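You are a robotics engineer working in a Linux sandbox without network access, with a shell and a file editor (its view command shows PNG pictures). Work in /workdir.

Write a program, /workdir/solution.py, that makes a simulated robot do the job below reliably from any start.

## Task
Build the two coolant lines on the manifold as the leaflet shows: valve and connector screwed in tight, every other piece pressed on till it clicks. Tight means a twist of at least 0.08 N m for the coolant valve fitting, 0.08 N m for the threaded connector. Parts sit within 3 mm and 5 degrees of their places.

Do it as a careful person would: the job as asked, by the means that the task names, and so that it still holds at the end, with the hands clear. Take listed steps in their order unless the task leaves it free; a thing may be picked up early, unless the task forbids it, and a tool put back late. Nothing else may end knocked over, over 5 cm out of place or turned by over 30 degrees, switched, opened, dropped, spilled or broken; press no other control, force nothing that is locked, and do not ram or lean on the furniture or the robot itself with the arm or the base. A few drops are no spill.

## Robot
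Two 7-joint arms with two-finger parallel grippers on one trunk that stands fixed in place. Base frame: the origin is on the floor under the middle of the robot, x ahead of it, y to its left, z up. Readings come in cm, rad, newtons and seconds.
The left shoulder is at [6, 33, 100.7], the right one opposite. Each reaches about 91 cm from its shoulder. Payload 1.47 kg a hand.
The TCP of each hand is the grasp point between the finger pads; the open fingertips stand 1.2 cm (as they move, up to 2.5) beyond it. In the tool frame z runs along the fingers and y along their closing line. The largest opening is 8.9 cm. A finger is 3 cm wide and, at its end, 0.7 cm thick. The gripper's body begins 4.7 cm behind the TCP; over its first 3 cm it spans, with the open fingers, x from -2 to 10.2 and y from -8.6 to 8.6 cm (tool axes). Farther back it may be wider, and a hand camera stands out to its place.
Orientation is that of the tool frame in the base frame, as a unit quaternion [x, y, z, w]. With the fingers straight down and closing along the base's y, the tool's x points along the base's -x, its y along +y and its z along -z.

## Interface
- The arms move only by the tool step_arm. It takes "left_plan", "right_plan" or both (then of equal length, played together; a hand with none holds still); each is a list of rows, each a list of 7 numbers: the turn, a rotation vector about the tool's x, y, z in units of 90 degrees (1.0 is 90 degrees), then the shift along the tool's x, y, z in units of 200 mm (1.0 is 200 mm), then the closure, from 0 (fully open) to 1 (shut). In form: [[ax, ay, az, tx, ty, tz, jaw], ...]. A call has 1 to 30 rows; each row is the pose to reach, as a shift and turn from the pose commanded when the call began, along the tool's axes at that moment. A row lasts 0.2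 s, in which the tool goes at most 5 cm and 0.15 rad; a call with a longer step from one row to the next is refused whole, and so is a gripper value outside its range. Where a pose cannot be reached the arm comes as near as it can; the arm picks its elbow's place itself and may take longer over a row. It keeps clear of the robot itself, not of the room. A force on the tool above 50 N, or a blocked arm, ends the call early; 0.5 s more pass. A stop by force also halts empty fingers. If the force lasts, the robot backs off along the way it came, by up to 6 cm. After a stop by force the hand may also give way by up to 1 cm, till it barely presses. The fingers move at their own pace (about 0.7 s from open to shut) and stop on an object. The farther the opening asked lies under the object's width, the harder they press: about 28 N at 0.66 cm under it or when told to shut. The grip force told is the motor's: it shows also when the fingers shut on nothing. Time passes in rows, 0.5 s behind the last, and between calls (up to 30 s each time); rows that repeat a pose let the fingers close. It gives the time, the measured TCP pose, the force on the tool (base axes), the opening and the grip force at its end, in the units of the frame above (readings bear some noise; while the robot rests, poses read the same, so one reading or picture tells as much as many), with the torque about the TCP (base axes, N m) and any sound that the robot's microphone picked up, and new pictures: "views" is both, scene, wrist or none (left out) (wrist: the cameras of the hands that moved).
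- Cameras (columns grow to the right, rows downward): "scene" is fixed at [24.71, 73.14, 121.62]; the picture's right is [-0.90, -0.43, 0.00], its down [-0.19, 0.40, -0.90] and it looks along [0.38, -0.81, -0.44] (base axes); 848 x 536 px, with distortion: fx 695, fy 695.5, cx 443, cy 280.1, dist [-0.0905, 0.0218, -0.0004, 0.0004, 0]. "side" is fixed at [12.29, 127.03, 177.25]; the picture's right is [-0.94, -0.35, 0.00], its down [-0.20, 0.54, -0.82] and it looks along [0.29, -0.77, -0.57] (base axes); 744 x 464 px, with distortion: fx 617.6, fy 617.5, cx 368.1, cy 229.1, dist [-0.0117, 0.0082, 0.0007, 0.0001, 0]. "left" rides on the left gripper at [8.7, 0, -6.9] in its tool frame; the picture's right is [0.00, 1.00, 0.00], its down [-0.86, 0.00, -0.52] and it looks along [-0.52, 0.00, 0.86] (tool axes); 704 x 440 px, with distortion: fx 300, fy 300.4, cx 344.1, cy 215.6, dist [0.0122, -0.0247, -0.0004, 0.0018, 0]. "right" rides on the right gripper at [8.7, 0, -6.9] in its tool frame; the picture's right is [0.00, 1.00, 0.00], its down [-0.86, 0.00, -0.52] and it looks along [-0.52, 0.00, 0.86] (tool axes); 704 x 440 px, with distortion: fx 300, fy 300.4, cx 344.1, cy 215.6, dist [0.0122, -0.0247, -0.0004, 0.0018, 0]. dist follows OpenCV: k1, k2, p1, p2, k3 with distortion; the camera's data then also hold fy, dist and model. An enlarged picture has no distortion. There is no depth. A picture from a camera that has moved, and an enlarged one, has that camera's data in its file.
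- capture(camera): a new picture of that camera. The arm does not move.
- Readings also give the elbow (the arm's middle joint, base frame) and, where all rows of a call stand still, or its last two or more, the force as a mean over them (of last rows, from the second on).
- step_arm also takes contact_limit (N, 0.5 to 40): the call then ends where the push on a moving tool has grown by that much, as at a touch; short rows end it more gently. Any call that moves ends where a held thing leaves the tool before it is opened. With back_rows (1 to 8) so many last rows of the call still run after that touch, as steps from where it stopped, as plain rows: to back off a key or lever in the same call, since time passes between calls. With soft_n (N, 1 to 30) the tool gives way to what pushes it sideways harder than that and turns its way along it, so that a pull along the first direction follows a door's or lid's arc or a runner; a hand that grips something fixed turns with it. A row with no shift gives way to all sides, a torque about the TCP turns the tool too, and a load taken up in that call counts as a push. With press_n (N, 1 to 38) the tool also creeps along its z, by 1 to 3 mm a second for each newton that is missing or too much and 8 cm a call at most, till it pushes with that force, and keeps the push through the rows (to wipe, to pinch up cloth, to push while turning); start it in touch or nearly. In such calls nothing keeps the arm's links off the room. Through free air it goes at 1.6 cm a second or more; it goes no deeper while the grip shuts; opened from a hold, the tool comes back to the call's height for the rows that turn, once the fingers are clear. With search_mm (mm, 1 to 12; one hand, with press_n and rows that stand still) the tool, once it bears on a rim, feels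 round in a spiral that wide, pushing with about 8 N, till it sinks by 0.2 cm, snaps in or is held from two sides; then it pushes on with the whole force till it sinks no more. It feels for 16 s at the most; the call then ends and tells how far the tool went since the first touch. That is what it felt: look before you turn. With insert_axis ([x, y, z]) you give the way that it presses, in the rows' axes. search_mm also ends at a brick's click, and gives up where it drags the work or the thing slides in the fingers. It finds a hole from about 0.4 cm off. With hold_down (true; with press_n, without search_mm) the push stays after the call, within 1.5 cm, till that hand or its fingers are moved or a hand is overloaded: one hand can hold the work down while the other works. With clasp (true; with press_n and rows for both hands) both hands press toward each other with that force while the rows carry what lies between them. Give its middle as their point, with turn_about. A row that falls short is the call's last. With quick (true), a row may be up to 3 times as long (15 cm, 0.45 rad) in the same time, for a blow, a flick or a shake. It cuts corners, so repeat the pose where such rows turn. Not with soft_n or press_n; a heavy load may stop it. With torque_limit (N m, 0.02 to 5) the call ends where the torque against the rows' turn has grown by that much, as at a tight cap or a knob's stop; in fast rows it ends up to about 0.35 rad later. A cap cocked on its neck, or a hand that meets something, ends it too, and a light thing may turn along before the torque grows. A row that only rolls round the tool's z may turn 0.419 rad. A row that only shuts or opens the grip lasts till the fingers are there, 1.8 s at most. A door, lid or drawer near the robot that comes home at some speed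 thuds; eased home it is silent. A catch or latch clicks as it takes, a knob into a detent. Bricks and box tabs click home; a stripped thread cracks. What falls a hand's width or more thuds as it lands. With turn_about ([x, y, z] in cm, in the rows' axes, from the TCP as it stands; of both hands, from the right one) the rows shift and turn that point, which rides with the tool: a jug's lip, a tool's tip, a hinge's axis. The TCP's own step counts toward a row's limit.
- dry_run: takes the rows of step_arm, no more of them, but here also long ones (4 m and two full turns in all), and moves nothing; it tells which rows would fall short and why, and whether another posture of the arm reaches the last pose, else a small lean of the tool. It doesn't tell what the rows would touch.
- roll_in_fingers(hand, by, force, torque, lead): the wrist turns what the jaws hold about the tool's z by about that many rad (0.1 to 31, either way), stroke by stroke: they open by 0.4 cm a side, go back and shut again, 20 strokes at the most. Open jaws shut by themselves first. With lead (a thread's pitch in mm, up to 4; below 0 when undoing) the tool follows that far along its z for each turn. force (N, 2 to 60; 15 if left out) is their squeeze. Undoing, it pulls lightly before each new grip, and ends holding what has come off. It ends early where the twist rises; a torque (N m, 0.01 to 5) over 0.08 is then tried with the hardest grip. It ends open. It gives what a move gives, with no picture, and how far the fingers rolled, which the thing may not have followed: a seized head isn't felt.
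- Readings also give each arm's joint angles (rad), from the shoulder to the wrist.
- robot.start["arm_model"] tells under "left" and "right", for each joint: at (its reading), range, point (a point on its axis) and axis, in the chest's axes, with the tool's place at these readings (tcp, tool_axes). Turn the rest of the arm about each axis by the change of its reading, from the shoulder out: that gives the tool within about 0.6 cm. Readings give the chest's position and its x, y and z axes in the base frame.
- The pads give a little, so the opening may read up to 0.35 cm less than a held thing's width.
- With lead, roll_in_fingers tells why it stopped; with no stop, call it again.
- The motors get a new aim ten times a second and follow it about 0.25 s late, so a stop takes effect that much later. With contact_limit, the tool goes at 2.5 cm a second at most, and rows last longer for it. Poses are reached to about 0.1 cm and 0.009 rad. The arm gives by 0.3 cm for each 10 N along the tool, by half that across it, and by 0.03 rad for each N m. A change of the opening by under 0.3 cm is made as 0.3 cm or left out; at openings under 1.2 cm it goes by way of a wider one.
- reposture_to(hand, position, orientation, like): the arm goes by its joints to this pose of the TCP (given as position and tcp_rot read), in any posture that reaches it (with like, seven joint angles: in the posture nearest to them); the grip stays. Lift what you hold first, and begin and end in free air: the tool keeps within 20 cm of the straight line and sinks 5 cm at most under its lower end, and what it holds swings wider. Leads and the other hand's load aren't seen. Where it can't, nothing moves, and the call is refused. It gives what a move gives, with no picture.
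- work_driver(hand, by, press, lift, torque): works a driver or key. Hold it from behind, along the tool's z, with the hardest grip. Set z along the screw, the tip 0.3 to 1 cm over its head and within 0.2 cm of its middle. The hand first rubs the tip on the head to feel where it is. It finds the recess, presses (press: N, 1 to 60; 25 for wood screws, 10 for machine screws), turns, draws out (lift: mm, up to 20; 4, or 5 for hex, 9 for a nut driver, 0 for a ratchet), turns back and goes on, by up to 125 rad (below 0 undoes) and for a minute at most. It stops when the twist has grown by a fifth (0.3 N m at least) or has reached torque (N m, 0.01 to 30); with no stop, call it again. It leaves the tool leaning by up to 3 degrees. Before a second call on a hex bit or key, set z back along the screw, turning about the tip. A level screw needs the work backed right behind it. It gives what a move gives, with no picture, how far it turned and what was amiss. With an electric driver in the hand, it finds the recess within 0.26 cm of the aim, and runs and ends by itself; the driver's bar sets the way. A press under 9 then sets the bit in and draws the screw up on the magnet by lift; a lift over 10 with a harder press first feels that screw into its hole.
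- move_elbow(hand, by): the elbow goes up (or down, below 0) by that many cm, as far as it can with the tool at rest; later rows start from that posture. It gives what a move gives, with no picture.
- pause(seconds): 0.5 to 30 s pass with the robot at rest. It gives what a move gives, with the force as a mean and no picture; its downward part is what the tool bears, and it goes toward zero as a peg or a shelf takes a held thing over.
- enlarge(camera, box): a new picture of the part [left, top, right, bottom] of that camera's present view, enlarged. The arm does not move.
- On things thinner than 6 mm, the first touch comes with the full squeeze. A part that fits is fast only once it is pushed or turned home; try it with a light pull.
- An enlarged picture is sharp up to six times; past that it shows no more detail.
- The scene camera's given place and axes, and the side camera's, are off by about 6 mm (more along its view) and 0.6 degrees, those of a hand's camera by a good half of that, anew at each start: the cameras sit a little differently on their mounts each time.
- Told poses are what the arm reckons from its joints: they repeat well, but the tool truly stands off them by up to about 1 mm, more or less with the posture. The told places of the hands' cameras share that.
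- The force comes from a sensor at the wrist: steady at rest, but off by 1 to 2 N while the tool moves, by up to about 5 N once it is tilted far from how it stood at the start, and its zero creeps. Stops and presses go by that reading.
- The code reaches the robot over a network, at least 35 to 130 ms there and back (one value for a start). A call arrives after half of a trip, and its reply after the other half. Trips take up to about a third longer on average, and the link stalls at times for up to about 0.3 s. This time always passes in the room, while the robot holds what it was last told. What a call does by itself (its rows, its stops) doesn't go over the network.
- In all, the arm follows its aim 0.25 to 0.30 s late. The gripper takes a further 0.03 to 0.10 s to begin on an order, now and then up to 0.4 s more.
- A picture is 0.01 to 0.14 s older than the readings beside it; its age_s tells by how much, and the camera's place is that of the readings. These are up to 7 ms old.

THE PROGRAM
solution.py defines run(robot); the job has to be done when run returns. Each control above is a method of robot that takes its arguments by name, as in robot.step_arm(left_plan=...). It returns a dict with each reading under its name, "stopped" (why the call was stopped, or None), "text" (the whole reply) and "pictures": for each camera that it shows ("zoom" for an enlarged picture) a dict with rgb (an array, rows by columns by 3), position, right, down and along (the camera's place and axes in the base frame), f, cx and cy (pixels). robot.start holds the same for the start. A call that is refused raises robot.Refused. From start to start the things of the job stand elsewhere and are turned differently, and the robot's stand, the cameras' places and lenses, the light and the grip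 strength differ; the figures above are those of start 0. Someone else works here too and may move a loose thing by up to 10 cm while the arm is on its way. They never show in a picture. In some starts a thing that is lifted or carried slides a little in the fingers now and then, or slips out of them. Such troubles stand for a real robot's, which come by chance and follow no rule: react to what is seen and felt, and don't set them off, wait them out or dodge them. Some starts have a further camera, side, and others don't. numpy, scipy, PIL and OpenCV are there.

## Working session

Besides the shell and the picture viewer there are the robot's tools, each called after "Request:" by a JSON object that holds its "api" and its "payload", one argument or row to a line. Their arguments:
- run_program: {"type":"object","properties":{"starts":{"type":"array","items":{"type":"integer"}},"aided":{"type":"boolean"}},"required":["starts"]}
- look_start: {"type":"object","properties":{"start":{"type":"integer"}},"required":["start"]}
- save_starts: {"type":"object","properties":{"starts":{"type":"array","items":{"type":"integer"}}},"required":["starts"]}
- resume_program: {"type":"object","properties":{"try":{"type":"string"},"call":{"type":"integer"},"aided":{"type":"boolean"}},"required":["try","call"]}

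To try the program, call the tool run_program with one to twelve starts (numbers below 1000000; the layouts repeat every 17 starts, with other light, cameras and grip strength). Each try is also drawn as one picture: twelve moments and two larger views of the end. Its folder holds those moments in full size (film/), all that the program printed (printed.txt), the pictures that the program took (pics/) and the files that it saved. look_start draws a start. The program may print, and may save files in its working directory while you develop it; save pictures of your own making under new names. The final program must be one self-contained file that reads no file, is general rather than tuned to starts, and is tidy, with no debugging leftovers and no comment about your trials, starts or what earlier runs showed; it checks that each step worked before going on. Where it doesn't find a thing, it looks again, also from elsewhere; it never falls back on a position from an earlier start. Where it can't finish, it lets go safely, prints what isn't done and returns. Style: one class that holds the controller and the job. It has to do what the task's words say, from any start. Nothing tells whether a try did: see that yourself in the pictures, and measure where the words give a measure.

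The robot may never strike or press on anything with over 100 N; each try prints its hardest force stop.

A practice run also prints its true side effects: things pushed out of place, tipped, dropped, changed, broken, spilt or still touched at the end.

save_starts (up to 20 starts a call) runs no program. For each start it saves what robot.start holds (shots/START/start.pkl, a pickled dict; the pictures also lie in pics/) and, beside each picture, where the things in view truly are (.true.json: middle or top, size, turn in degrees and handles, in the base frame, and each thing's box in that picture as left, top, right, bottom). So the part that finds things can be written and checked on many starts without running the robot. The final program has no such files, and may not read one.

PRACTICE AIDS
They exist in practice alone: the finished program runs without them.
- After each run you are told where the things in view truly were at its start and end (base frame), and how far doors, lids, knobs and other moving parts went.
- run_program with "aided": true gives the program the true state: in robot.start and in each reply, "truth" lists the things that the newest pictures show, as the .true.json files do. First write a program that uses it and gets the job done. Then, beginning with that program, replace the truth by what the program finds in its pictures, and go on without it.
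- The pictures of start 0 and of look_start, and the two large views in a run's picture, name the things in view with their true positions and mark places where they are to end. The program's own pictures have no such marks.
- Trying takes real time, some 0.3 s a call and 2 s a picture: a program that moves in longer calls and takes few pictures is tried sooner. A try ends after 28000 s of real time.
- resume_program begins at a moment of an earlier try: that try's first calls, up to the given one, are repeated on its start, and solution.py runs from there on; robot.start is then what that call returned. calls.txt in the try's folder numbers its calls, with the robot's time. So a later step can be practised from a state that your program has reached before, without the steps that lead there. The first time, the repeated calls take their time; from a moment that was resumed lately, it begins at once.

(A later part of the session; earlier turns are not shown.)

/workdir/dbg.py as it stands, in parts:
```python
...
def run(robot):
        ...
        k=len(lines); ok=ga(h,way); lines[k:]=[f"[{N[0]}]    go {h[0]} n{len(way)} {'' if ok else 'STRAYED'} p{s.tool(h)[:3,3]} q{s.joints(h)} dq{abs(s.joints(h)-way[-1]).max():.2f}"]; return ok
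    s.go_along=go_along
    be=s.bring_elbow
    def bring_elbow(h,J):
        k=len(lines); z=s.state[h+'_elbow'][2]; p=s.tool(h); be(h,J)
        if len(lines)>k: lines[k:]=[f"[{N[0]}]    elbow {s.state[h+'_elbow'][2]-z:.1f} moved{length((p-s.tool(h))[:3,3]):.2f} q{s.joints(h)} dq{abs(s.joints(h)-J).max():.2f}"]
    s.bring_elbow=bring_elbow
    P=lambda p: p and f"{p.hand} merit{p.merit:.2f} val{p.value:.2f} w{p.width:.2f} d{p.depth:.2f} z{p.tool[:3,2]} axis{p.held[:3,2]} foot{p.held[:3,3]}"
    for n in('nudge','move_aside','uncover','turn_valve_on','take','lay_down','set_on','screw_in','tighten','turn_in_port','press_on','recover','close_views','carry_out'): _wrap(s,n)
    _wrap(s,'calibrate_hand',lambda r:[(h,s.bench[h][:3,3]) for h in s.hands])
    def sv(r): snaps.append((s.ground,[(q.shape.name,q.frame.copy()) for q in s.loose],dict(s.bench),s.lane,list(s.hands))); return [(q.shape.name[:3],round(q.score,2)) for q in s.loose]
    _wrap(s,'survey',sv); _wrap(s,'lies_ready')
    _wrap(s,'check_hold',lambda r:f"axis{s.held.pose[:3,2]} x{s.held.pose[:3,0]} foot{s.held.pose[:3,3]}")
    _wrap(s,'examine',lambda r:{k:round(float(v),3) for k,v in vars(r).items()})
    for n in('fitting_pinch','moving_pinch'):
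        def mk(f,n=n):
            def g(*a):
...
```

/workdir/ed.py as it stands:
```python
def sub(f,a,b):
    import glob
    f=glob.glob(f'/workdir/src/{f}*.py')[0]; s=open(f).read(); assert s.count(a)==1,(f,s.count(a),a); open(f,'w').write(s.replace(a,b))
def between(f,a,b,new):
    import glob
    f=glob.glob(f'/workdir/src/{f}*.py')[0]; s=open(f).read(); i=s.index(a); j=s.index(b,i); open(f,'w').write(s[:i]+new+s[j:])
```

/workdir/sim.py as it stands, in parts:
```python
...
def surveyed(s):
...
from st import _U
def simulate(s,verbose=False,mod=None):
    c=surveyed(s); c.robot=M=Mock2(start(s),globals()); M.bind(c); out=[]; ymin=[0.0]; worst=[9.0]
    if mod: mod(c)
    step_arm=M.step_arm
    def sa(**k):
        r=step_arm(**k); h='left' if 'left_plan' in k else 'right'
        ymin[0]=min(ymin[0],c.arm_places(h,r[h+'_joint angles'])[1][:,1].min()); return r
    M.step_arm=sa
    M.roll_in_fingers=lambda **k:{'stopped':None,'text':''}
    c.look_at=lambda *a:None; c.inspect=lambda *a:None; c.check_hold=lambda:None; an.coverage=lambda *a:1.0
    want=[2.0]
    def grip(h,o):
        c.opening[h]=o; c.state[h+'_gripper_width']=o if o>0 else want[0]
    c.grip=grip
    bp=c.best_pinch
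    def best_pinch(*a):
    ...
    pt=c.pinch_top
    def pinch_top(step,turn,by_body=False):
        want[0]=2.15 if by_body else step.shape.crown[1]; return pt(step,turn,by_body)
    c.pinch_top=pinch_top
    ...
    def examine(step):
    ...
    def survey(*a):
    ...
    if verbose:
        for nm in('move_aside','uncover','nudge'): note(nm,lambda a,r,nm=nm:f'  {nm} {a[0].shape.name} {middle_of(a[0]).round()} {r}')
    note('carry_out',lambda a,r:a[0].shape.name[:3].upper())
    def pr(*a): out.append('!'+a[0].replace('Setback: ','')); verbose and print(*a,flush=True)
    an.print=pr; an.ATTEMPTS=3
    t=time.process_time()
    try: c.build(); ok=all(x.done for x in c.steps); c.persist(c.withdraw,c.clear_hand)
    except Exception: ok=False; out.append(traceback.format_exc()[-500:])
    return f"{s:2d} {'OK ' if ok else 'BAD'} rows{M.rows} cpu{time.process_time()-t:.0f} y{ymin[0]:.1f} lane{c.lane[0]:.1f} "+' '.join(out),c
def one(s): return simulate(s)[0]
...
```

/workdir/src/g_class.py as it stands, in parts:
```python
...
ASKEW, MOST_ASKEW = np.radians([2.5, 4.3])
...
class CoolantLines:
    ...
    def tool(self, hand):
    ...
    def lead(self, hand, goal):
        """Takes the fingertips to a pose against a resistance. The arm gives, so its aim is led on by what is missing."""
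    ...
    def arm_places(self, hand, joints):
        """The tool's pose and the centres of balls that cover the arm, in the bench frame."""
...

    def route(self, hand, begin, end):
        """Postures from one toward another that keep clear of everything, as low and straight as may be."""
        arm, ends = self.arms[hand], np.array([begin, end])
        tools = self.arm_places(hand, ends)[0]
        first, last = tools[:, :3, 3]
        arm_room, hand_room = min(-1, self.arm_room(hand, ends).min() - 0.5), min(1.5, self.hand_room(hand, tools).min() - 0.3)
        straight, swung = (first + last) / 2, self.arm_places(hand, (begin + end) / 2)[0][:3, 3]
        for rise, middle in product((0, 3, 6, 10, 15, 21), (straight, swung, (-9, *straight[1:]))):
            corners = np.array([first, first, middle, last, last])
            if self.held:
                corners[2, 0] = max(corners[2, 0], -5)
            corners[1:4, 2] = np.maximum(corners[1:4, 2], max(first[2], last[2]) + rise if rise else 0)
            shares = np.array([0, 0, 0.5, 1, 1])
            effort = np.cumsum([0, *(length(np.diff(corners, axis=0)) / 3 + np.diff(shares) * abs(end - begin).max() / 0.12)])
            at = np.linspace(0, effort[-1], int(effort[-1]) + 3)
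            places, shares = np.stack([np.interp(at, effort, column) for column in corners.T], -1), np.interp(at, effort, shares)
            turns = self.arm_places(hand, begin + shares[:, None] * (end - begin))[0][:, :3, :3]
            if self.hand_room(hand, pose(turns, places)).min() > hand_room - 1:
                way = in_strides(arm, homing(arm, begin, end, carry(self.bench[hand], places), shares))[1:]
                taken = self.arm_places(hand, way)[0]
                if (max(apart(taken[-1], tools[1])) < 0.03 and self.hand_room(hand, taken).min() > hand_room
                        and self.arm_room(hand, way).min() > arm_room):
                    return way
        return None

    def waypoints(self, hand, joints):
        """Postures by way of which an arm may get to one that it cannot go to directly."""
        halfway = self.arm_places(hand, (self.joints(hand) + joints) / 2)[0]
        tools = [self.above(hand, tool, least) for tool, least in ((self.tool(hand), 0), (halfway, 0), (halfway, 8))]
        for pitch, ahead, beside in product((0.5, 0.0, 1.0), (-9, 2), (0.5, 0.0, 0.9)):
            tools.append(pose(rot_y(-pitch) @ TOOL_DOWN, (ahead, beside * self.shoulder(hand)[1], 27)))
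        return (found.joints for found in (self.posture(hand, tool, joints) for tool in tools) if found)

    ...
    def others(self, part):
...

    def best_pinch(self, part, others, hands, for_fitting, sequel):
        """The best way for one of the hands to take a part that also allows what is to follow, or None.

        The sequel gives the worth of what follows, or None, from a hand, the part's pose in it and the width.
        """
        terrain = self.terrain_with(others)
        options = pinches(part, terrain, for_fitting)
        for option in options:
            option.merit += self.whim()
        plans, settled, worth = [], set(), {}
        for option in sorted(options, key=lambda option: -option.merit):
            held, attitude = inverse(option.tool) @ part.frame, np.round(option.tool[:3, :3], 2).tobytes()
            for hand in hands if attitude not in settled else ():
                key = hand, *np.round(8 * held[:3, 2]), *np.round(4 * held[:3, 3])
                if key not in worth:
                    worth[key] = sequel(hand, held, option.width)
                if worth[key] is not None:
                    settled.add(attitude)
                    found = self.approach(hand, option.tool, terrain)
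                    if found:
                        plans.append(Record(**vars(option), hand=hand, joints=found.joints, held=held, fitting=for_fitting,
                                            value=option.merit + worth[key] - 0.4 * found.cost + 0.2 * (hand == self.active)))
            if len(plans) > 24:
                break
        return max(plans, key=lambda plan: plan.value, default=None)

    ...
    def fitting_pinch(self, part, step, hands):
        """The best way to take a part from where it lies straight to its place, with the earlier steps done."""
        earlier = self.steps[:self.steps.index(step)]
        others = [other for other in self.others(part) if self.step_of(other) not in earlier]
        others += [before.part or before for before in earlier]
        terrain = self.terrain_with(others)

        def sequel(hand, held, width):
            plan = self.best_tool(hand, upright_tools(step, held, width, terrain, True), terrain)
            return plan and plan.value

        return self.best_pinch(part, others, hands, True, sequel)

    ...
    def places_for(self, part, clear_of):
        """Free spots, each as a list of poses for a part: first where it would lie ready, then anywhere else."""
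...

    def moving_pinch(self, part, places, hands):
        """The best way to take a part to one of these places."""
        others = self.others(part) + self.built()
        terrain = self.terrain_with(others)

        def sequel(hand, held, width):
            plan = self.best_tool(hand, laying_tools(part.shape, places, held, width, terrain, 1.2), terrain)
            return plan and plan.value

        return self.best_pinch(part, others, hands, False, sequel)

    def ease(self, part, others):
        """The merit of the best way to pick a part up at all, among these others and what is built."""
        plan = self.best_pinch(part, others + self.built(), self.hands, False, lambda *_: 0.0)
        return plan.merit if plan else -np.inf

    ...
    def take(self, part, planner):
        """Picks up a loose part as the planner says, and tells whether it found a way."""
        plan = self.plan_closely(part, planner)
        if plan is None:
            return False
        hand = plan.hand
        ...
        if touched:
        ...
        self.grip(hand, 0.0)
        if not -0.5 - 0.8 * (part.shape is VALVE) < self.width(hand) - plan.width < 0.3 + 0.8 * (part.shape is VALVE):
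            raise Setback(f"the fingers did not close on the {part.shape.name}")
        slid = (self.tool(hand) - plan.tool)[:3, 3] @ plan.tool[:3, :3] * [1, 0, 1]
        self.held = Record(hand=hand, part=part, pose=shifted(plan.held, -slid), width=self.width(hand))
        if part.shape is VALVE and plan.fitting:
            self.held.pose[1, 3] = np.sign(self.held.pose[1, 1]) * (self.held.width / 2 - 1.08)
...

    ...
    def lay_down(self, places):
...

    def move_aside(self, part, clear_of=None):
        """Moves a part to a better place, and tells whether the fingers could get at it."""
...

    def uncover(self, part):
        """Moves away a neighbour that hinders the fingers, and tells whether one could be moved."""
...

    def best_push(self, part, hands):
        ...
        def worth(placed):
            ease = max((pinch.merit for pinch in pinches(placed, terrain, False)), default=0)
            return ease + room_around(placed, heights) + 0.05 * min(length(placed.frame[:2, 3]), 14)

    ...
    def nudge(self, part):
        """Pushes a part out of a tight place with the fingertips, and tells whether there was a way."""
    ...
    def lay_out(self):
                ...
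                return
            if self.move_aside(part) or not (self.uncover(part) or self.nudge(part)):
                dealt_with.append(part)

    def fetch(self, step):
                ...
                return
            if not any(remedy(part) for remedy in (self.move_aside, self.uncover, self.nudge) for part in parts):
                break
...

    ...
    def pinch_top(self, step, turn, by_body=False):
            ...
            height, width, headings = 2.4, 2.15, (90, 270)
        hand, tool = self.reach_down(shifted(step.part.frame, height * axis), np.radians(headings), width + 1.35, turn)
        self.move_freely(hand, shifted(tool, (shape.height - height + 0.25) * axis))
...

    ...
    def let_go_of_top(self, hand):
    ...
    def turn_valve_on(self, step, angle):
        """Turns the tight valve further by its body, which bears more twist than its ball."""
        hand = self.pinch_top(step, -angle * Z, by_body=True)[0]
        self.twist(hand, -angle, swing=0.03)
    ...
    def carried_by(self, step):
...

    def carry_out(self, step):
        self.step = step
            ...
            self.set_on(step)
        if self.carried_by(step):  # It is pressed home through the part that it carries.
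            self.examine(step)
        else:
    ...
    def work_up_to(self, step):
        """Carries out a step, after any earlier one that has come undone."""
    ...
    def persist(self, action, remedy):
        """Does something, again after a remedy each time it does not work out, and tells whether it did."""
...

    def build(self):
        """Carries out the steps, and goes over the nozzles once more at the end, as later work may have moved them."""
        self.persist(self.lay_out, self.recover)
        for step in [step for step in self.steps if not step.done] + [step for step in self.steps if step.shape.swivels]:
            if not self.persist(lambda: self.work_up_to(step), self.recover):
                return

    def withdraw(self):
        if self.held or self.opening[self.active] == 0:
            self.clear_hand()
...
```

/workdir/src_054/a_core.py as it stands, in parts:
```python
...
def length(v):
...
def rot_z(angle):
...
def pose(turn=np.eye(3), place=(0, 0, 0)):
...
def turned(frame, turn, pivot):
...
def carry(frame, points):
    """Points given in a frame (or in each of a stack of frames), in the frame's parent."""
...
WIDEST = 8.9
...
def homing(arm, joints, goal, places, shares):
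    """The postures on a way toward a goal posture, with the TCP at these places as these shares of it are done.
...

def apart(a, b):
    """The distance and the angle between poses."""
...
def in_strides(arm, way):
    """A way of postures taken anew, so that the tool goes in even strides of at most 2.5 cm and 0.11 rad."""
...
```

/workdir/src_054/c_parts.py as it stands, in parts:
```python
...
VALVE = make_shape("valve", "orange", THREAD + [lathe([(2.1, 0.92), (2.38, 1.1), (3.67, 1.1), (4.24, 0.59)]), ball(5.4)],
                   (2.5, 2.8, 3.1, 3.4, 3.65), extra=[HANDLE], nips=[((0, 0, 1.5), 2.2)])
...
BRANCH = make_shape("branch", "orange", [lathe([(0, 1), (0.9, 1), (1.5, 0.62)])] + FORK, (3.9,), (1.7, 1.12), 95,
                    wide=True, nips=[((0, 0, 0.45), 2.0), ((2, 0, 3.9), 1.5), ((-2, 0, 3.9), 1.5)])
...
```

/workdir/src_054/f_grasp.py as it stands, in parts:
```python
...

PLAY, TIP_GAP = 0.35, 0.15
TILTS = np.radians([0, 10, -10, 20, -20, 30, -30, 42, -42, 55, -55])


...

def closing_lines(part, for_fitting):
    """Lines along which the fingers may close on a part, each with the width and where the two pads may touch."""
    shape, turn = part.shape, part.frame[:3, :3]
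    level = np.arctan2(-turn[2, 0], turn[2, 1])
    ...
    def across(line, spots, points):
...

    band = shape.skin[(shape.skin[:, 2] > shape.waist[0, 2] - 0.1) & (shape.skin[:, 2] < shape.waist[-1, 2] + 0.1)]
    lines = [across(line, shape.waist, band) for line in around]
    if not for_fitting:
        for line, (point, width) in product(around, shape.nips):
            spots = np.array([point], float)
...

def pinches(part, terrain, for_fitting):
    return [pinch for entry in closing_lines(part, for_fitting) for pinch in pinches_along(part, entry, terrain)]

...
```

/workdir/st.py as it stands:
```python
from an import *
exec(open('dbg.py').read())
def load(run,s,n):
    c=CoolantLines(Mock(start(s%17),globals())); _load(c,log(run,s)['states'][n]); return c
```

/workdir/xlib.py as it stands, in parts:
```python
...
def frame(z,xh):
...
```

```bash
cd /workdir; cat > e18.py <<'E'
from ed import *
sub('f','PLAY, TIP_GAP = 0.35, 0.15\n','PLAY, TIP_GAP = 0.35, 0.15\nFITTING, MOVING, GATHERING = range(3)\n')
sub('f','''def closing_lines(part, for_fitting):
    """Lines along which the fingers may close on a part, each with the width and where the two pads may touch."""
''','''def closing_lines(part, purpose):
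    """Lines along which the fingers may close on a part, each with the width and where the two pads may touch.

    Fitting needs a hold by the waist; moving, any hold that leaves the part as it lies. For gathering, the fingers
    close across its middle in any direction, and it turns between them as it will.
    """
''')
sub('f','''    band = shape.skin[''','''    if purpose == GATHERING:
        return [across(line @ turn, shape.skin.mean(0)[None], shape.skin) for line in rot_z(np.radians(np.arange(0, 180, 15))) @ X]
    band = shape.skin[''')
sub('f','    if not for_fitting:\n','    if purpose == MOVING:\n')
sub('f','''def pinches(part, terrain, for_fitting):
    return [pinch for entry in closing_lines(part, for_fitting) for''','''def pinches(part, terrain, purpose):
    return [pinch for entry in closing_lines(part, purpose) for''')
sub('g','def best_pinch(self, part, others, hands, for_fitting, sequel):','def best_pinch(self, part, others, hands, purpose, sequel):')
sub('g','pinches(part, terrain, for_fitting)','pinches(part, terrain, purpose)')
sub('g','fitting=for_fitting,','purpose=purpose,')
sub('g','self.best_pinch(part, others, hands, True, sequel)','self.best_pinch(part, others, hands, FITTING, sequel)')
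sub('g','def moving_pinch(self, part, places, hands):','def moving_pinch(self, part, places, hands, purpose):')
sub('g','self.best_pinch(part, others, hands, False, sequel)','self.best_pinch(part, others, hands, purpose, sequel)')
sub('g','def ease(self, part, others):','def ease(self, part, others, purpose=MOVING):')
sub('g','self.hands, False, lambda *_: 0.0)','self.hands, purpose, lambda *_: 0.0)')
sub('g','pinches(placed, terrain, False)','pinches(placed, terrain, MOVING)')
sub('g','''        if not -0.5 - 0.8 * (part.shape is VALVE) < self.width(hand) - plan.width < 0.3 + 0.8 * (part.shape is VALVE):
''','''        slack = WIDEST if plan.purpose == GATHERING else 0.8 * (part.shape is VALVE)
        if not max(0.5, plan.width - 0.5 - slack) < self.width(hand) < plan.width + 0.3 + slack:
''')
sub('g','and plan.fitting:','and plan.purpose == FITTING:')
between('g','    def move_aside(','    def uncover(','''    def move_aside(self, part, clear_of=None, purpose=MOVING):
        """Moves a part to a better place, and tells whether the fingers could get at it."""
        if self.ease(part, self.others(part), purpose) > -np.inf:
            for places in self.places_for(part, clear_of):
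                if self.take(part, lambda hands: self.moving_pinch(part, places, hands, purpose)):
                    self.lay_down(places)
                    return True
        return False

    def gather(self, part):
        """Fetches a part out of a corner with whatever hold there is, and looks how it has come to lie."""
        moved = self.move_aside(part, purpose=GATHERING)
        if moved:
            self.survey()
        return moved

''')
sub('g','not (self.uncover(part) or self.nudge(part)):','not (self.uncover(part) or self.nudge(part) or self.gather(part)):')
sub('g','''            if not any(remedy(part) for remedy in (self.move_aside, self.uncover, self.nudge) for part in parts):''','''            remedies = self.move_aside, self.uncover, self.gather, self.nudge
            if not any(remedy(part) for remedy in remedies for part in parts):''')
# routes
sub('a','def apart(a, b):','''def in_steps(corners, shares, swing):
    """Places along corners, each with the share of a swing of the joints that is done there, in small even steps."""
    effort = np.cumsum([0, *(length(np.diff(corners, axis=0)) / 3 + np.diff(shares) * swing / 0.12)])
    at = np.linspace(0, effort[-1], int(effort[-1]) + 3)
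    return np.stack([np.interp(at, effort, column) for column in np.transpose(corners)], -1), np.interp(at, effort, shares)


def apart(a, b):''')
between('g','    def route(','    def waypoints','''    def courses(self, hand, begin, end, least_room):
        """Ways for the TCP between two postures, the lowest first: its places, and the share of the swing done at each.

        What the hand holds may fall, so it is first of all kept to the middle of the bench and just over things.
        """
        def room_along(places, shares):
            turns = self.arm_places(hand, begin + shares[:, None] * (end - begin))[0][:, :3, :3]
            return self.hand_room(hand, pose(turns, places))

        first, swung, last = self.arm_places(hand, np.linspace(begin, end, 3))[0][:, :3, 3]
        straight, swing = (first + last) / 2, abs(end - begin).max()
        for early, spare in product((0.65, 0.3), (0.4, 2.5)) if self.held else ():
            inward = first + (np.clip(first[0], 0, 10) - first[0]) * X
            places, shares = in_steps([first, inward, inward, last], [0, 0, early, 1], swing)
            places[:, 2] = min(first[2], last[2])
            need = places[:, 2] + np.maximum(0, least_room + spare - room_along(places, shares))
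            places[:, 2] = (need - 1.5 * abs(np.subtract.outer(*[np.arange(len(need))] * 2))).max(1)
            yield in_steps([first, *places, last], [0, *shares, 1], swing)
        for rise, middle in product((0, 3, 6, 10, 15, 21), (straight, swung, (-9, *straight[1:]))):
            corners = np.array([first, first, middle, last, last])
            if self.held:
                corners[2, 0] = max(corners[2, 0], -3)
            corners[1:4, 2] = np.maximum(corners[1:4, 2], max(first[2], last[2]) + rise if rise else 0)
            course = in_steps(corners, [0, 0, 0.5, 1, 1], swing)
            if room_along(*course).min() > least_room - 1:
                yield course

    def route(self, hand, begin, end):
        """Postures from one toward another that keep clear of everything."""
        arm, ends = self.arms[hand], np.array([begin, end])
        tools = self.arm_places(hand, ends)[0]
        arm_room, hand_room = min(-1, self.arm_room(hand, ends).min() - 0.5), min(1.5, self.hand_room(hand, tools).min() - 0.3)
        for places, shares in self.courses(hand, begin, end, hand_room):
            way = in_strides(arm, homing(arm, begin, end, carry(self.bench[hand], places), shares))[1:]
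            taken = self.arm_places(hand, way)[0]
            if (max(apart(taken[-1], tools[1])) < 0.03 and self.hand_room(hand, taken).min() > hand_room
                    and self.arm_room(hand, way).min() > arm_room):
                return way
        return None

''')
# branch
sub('g','''    def carry_out(self, step):''','''    def aim_branch(self, step):
        """Turns the branch on its ball by one of its nozzles, till it stands as it should."""
        nozzle, foot = self.carried_by(step)[0], step.frame[:3, 3]
        for _ in range(3):
            twist = self.examine(step).twist
            if abs(twist) < ASKEW:
                return
            nozzle.part.frame = turned(nozzle.frame, rot_z(twist), foot)
            hand = self.pinch_top(nozzle, -twist * Z, headings=(90, 270))[0]
            self.lead(hand, turned(self.tool(hand), rot_z(-twist), foot))
            self.let_go_of_top(hand)
            nozzle.part.frame = nozzle.frame

    def carry_out(self, step):''')
sub('g','''        if self.carried_by(step):  # It is pressed home through the part that it carries.
''','''        if step.fast and step.shape is BRANCH and self.carried_by(step):
            self.aim_branch(step)
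        elif self.carried_by(step):  # It is pressed home through the part that it carries.
''')
between('g','    def pinch_top(','        hand, tool = self.reach_down','''    def pinch_top(self, step, turn, headings=None, crown=None):
        """Takes a part that stands in its place from above, so that it can be given a turn."""
        shape, axis = step.shape, step.part.frame[:3, 2]
        height, width = crown or shape.crown
        headings = headings or ((0, 180) if shape.wide else range(0, 360, 30))
''')
sub('g','self.pinch_top(step, -angle * Z, by_body=True)[0]','self.pinch_top(step, -angle * Z, headings=(90, 270), crown=(2.4, 2.15))[0]')
between('g','    def build(','    def withdraw','''    def build(self):
        """Carries out the steps, and at the end goes once more over the parts that later work may have turned."""
        self.persist(self.lay_out, self.recover)
        movable = [step for step in self.steps if step.shape.swivels or step.shape is BRANCH]
        for step in [step for step in self.steps if not step.done] + movable:
            if not self.persist(lambda: self.work_up_to(step), self.recover):
                return

''')
E
python e18.py; python - <<'E'
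s=open('sim.py').read()
s=s.replace('''    def pinch_top(step,turn,by_body=False):
        want[0]=2.15 if by_body else step.shape.crown[1]; return pt(step,turn,by_body)''','''    def pinch_top(step,turn,headings=None,crown=None):
        want[0]=(crown or step.shape.crown)[1]; return pt(step,turn,headings,crown)''')
s=s.replace('''    M.step_arm=sa''','''    M.step_arm=sa; car=[]
    ga=c.go_along
    def go_along(h,way):
        if c.held: car.extend(carry(c.arm_places(h,way)[0]@c.held.pose,c.held.part.shape.middle))
        return ga(h,way)
    c.go_along=go_along''')
s=s.replace('''lane{c.lane[0]:.1f} "''','''carry n{len(car)} high{sum(p[2]>11 for p in car)} front{sum(p[0]<-3 for p in car)} "''')
s=s.replace("def simulate(s,verbose=False,mod=None):\n    c=surveyed(s);","def simulate(s,verbose=False,mod=None,c=None):\n    c=c or surveyed(s);")
open('sim.py','w').write(s)
s=open('dbg.py').read()
s=s.replace("for n in('nudge',","for n in('gather','aim_branch','nudge',")
open('dbg.py','w').write(s)
E
export OMP_NUM_THREADS=1 OPENBLAS_NUM_THREADS=1; python sim.py 'list(range(17))' x >/dev/null; timeout 570 python sim.py '[0,1,3,4,7,8,9,10]'
```

```text
 0 OK  rows3396 cpu72 y-40.2 carry n390 high100 front24 mv:bra mv:fla mv:rou mv:sho mv:con VAL CON SHO BRA ROU ROU LON FLA BRA ROU ROU FLA
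 1 OK  rows3297 cpu87 y-41.5 carry n320 high92 front9 mv:bra mv:fla mv:rou mv:rou mv:sho VAL CON SHO BRA ROU ROU LON FLA BRA ROU ROU FLA
 3 OK  rows3150 cpu63 y-37.8 carry n298 high99 front4 mv:bra push:fla[2. 5.] mv:fla mv:val VAL CON SHO BRA ROU ROU LON FLA BRA ROU ROU FLA
 4 OK  rows3353 cpu67 y-39.1 carry n363 high133 front10 mv:bra mv:rou mv:rou mv:con mv:val VAL CON SHO BRA ROU ROU LON FLA BRA ROU ROU FLA
 7 OK  rows3208 cpu59 y-38.9 carry n307 high128 front22 mv:bra mv:rou mv:rou mv:con mv:sho VAL CON SHO BRA ROU ROU LON FLA BRA ROU ROU FLA
 8 OK  rows3547 cpu86 y-35.3 carry n333 high73 front6 mv:val mv:rou mv:fla push:rou[0. 5.] push:rou[-1. -2.] mv:rou mv:con VAL CON SHO BRA ROU ROU LON FLA BRA ROU ROU FLA
 9 OK  rows3226 cpu71 y-39.3 carry n361 high117 front5 mv:fla mv:rou mv:rou mv:con mv:bra VAL CON SHO BRA ROU ROU LON FLA BRA ROU ROU FLA
10 OK  rows3401 cpu94 y-41.6 carry n295 high86 front7 push:bra[-0. -8.] mv:bra mv:val push:con[ 3. -7.] mv:lon VAL CON SHO BRA ROU ROU LON FLA BRA ROU ROU FLA
```

```bash
cd /workdir && ls && wc -l src/*.py && cat mk.sh rs.sh && ls runs | tail -20
```

```text
an.py
benches.pkl
c1.py
dbg.py
dev.py
e1.py
e10.py
e11.py
e12.py
e13.py
e14.py
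e15.py
e16.py
e17.py
e18.py
e2.py
e3.py
e4.py
e5.py
e6.py
e7.py
e8.py
e9.py
ed.py
kin0.py
kin1.py
mapv.py
mk.sh
mont.py
ov.sh
pics
rect.py
rs.sh
runs
sh.sh
shots
sim.py
solution.py
src
src_031
src_047
src_052
src_054
src_old
st.py
start0
t1.py
t10.py
t11.py
t12.py
t13.py
t14.py
t15.py
t16.py
t17.py
t18.py
t19.py
t2.py
t20.py
t21.py
t22.py
t23.py
t24.py
t25.py
t26.py
t27.py
t28.py
t3.py
t30.py
t31.py
t32.py
t33.py
t34.py
t35.py
t36.py
t37.py
t4.py
t5.py
t6.py
t7.py
t8.py
t9.py
tr.py
tr.sh
tt.sh
u1.py
u10.py
u11.py
u12.py
u2.py
u3.py
u4.py
u5.py
u6.py
u7.py
u8.py
u9.py
v
xlib.py
   252 src/a_core.py
   175 src/b_view.py
    96 src/c_parts.py
   243 src/d_fit.py
   171 src/e_map.py
   188 src/f_grasp.py
  1091 src/g_class.py
  2216 total
#!/bin/bash
cd /workdir; if [ "$1" = final ]; then cat src/*.py > solution.py; else (cat src/*.py dbg.py; echo "${1}") > solution.py; fi; python -c "import ast;ast.parse(open('solution.py').read())"
#!/bin/bash
# rs.sh RUN START CALL [expfile] [settings]
cd /workdir; R=$(python -c "
import pickle,base64
print('RESUME=(%d,%r)'%($3,base64.b64encode(pickle.load(open('runs/%03d_start$2/log.pkl'%$1,'rb'))['states'][$3])))")
(cat src/*.py dbg.py; echo "$R"; [ -n "$4" ] && cat $4; echo "${5}") > solution.py; python -c "import ast;ast.parse(open('solution.py').read())"
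051_start2
052_start2
053_start0
053_start2
053_start3
053_start4
053_start5
053_start6
054_start1
054_start10
054_start11
054_start12
054_start13
054_start14
054_start15
054_start16
054_start3
054_start7
054_start8
054_start9
```

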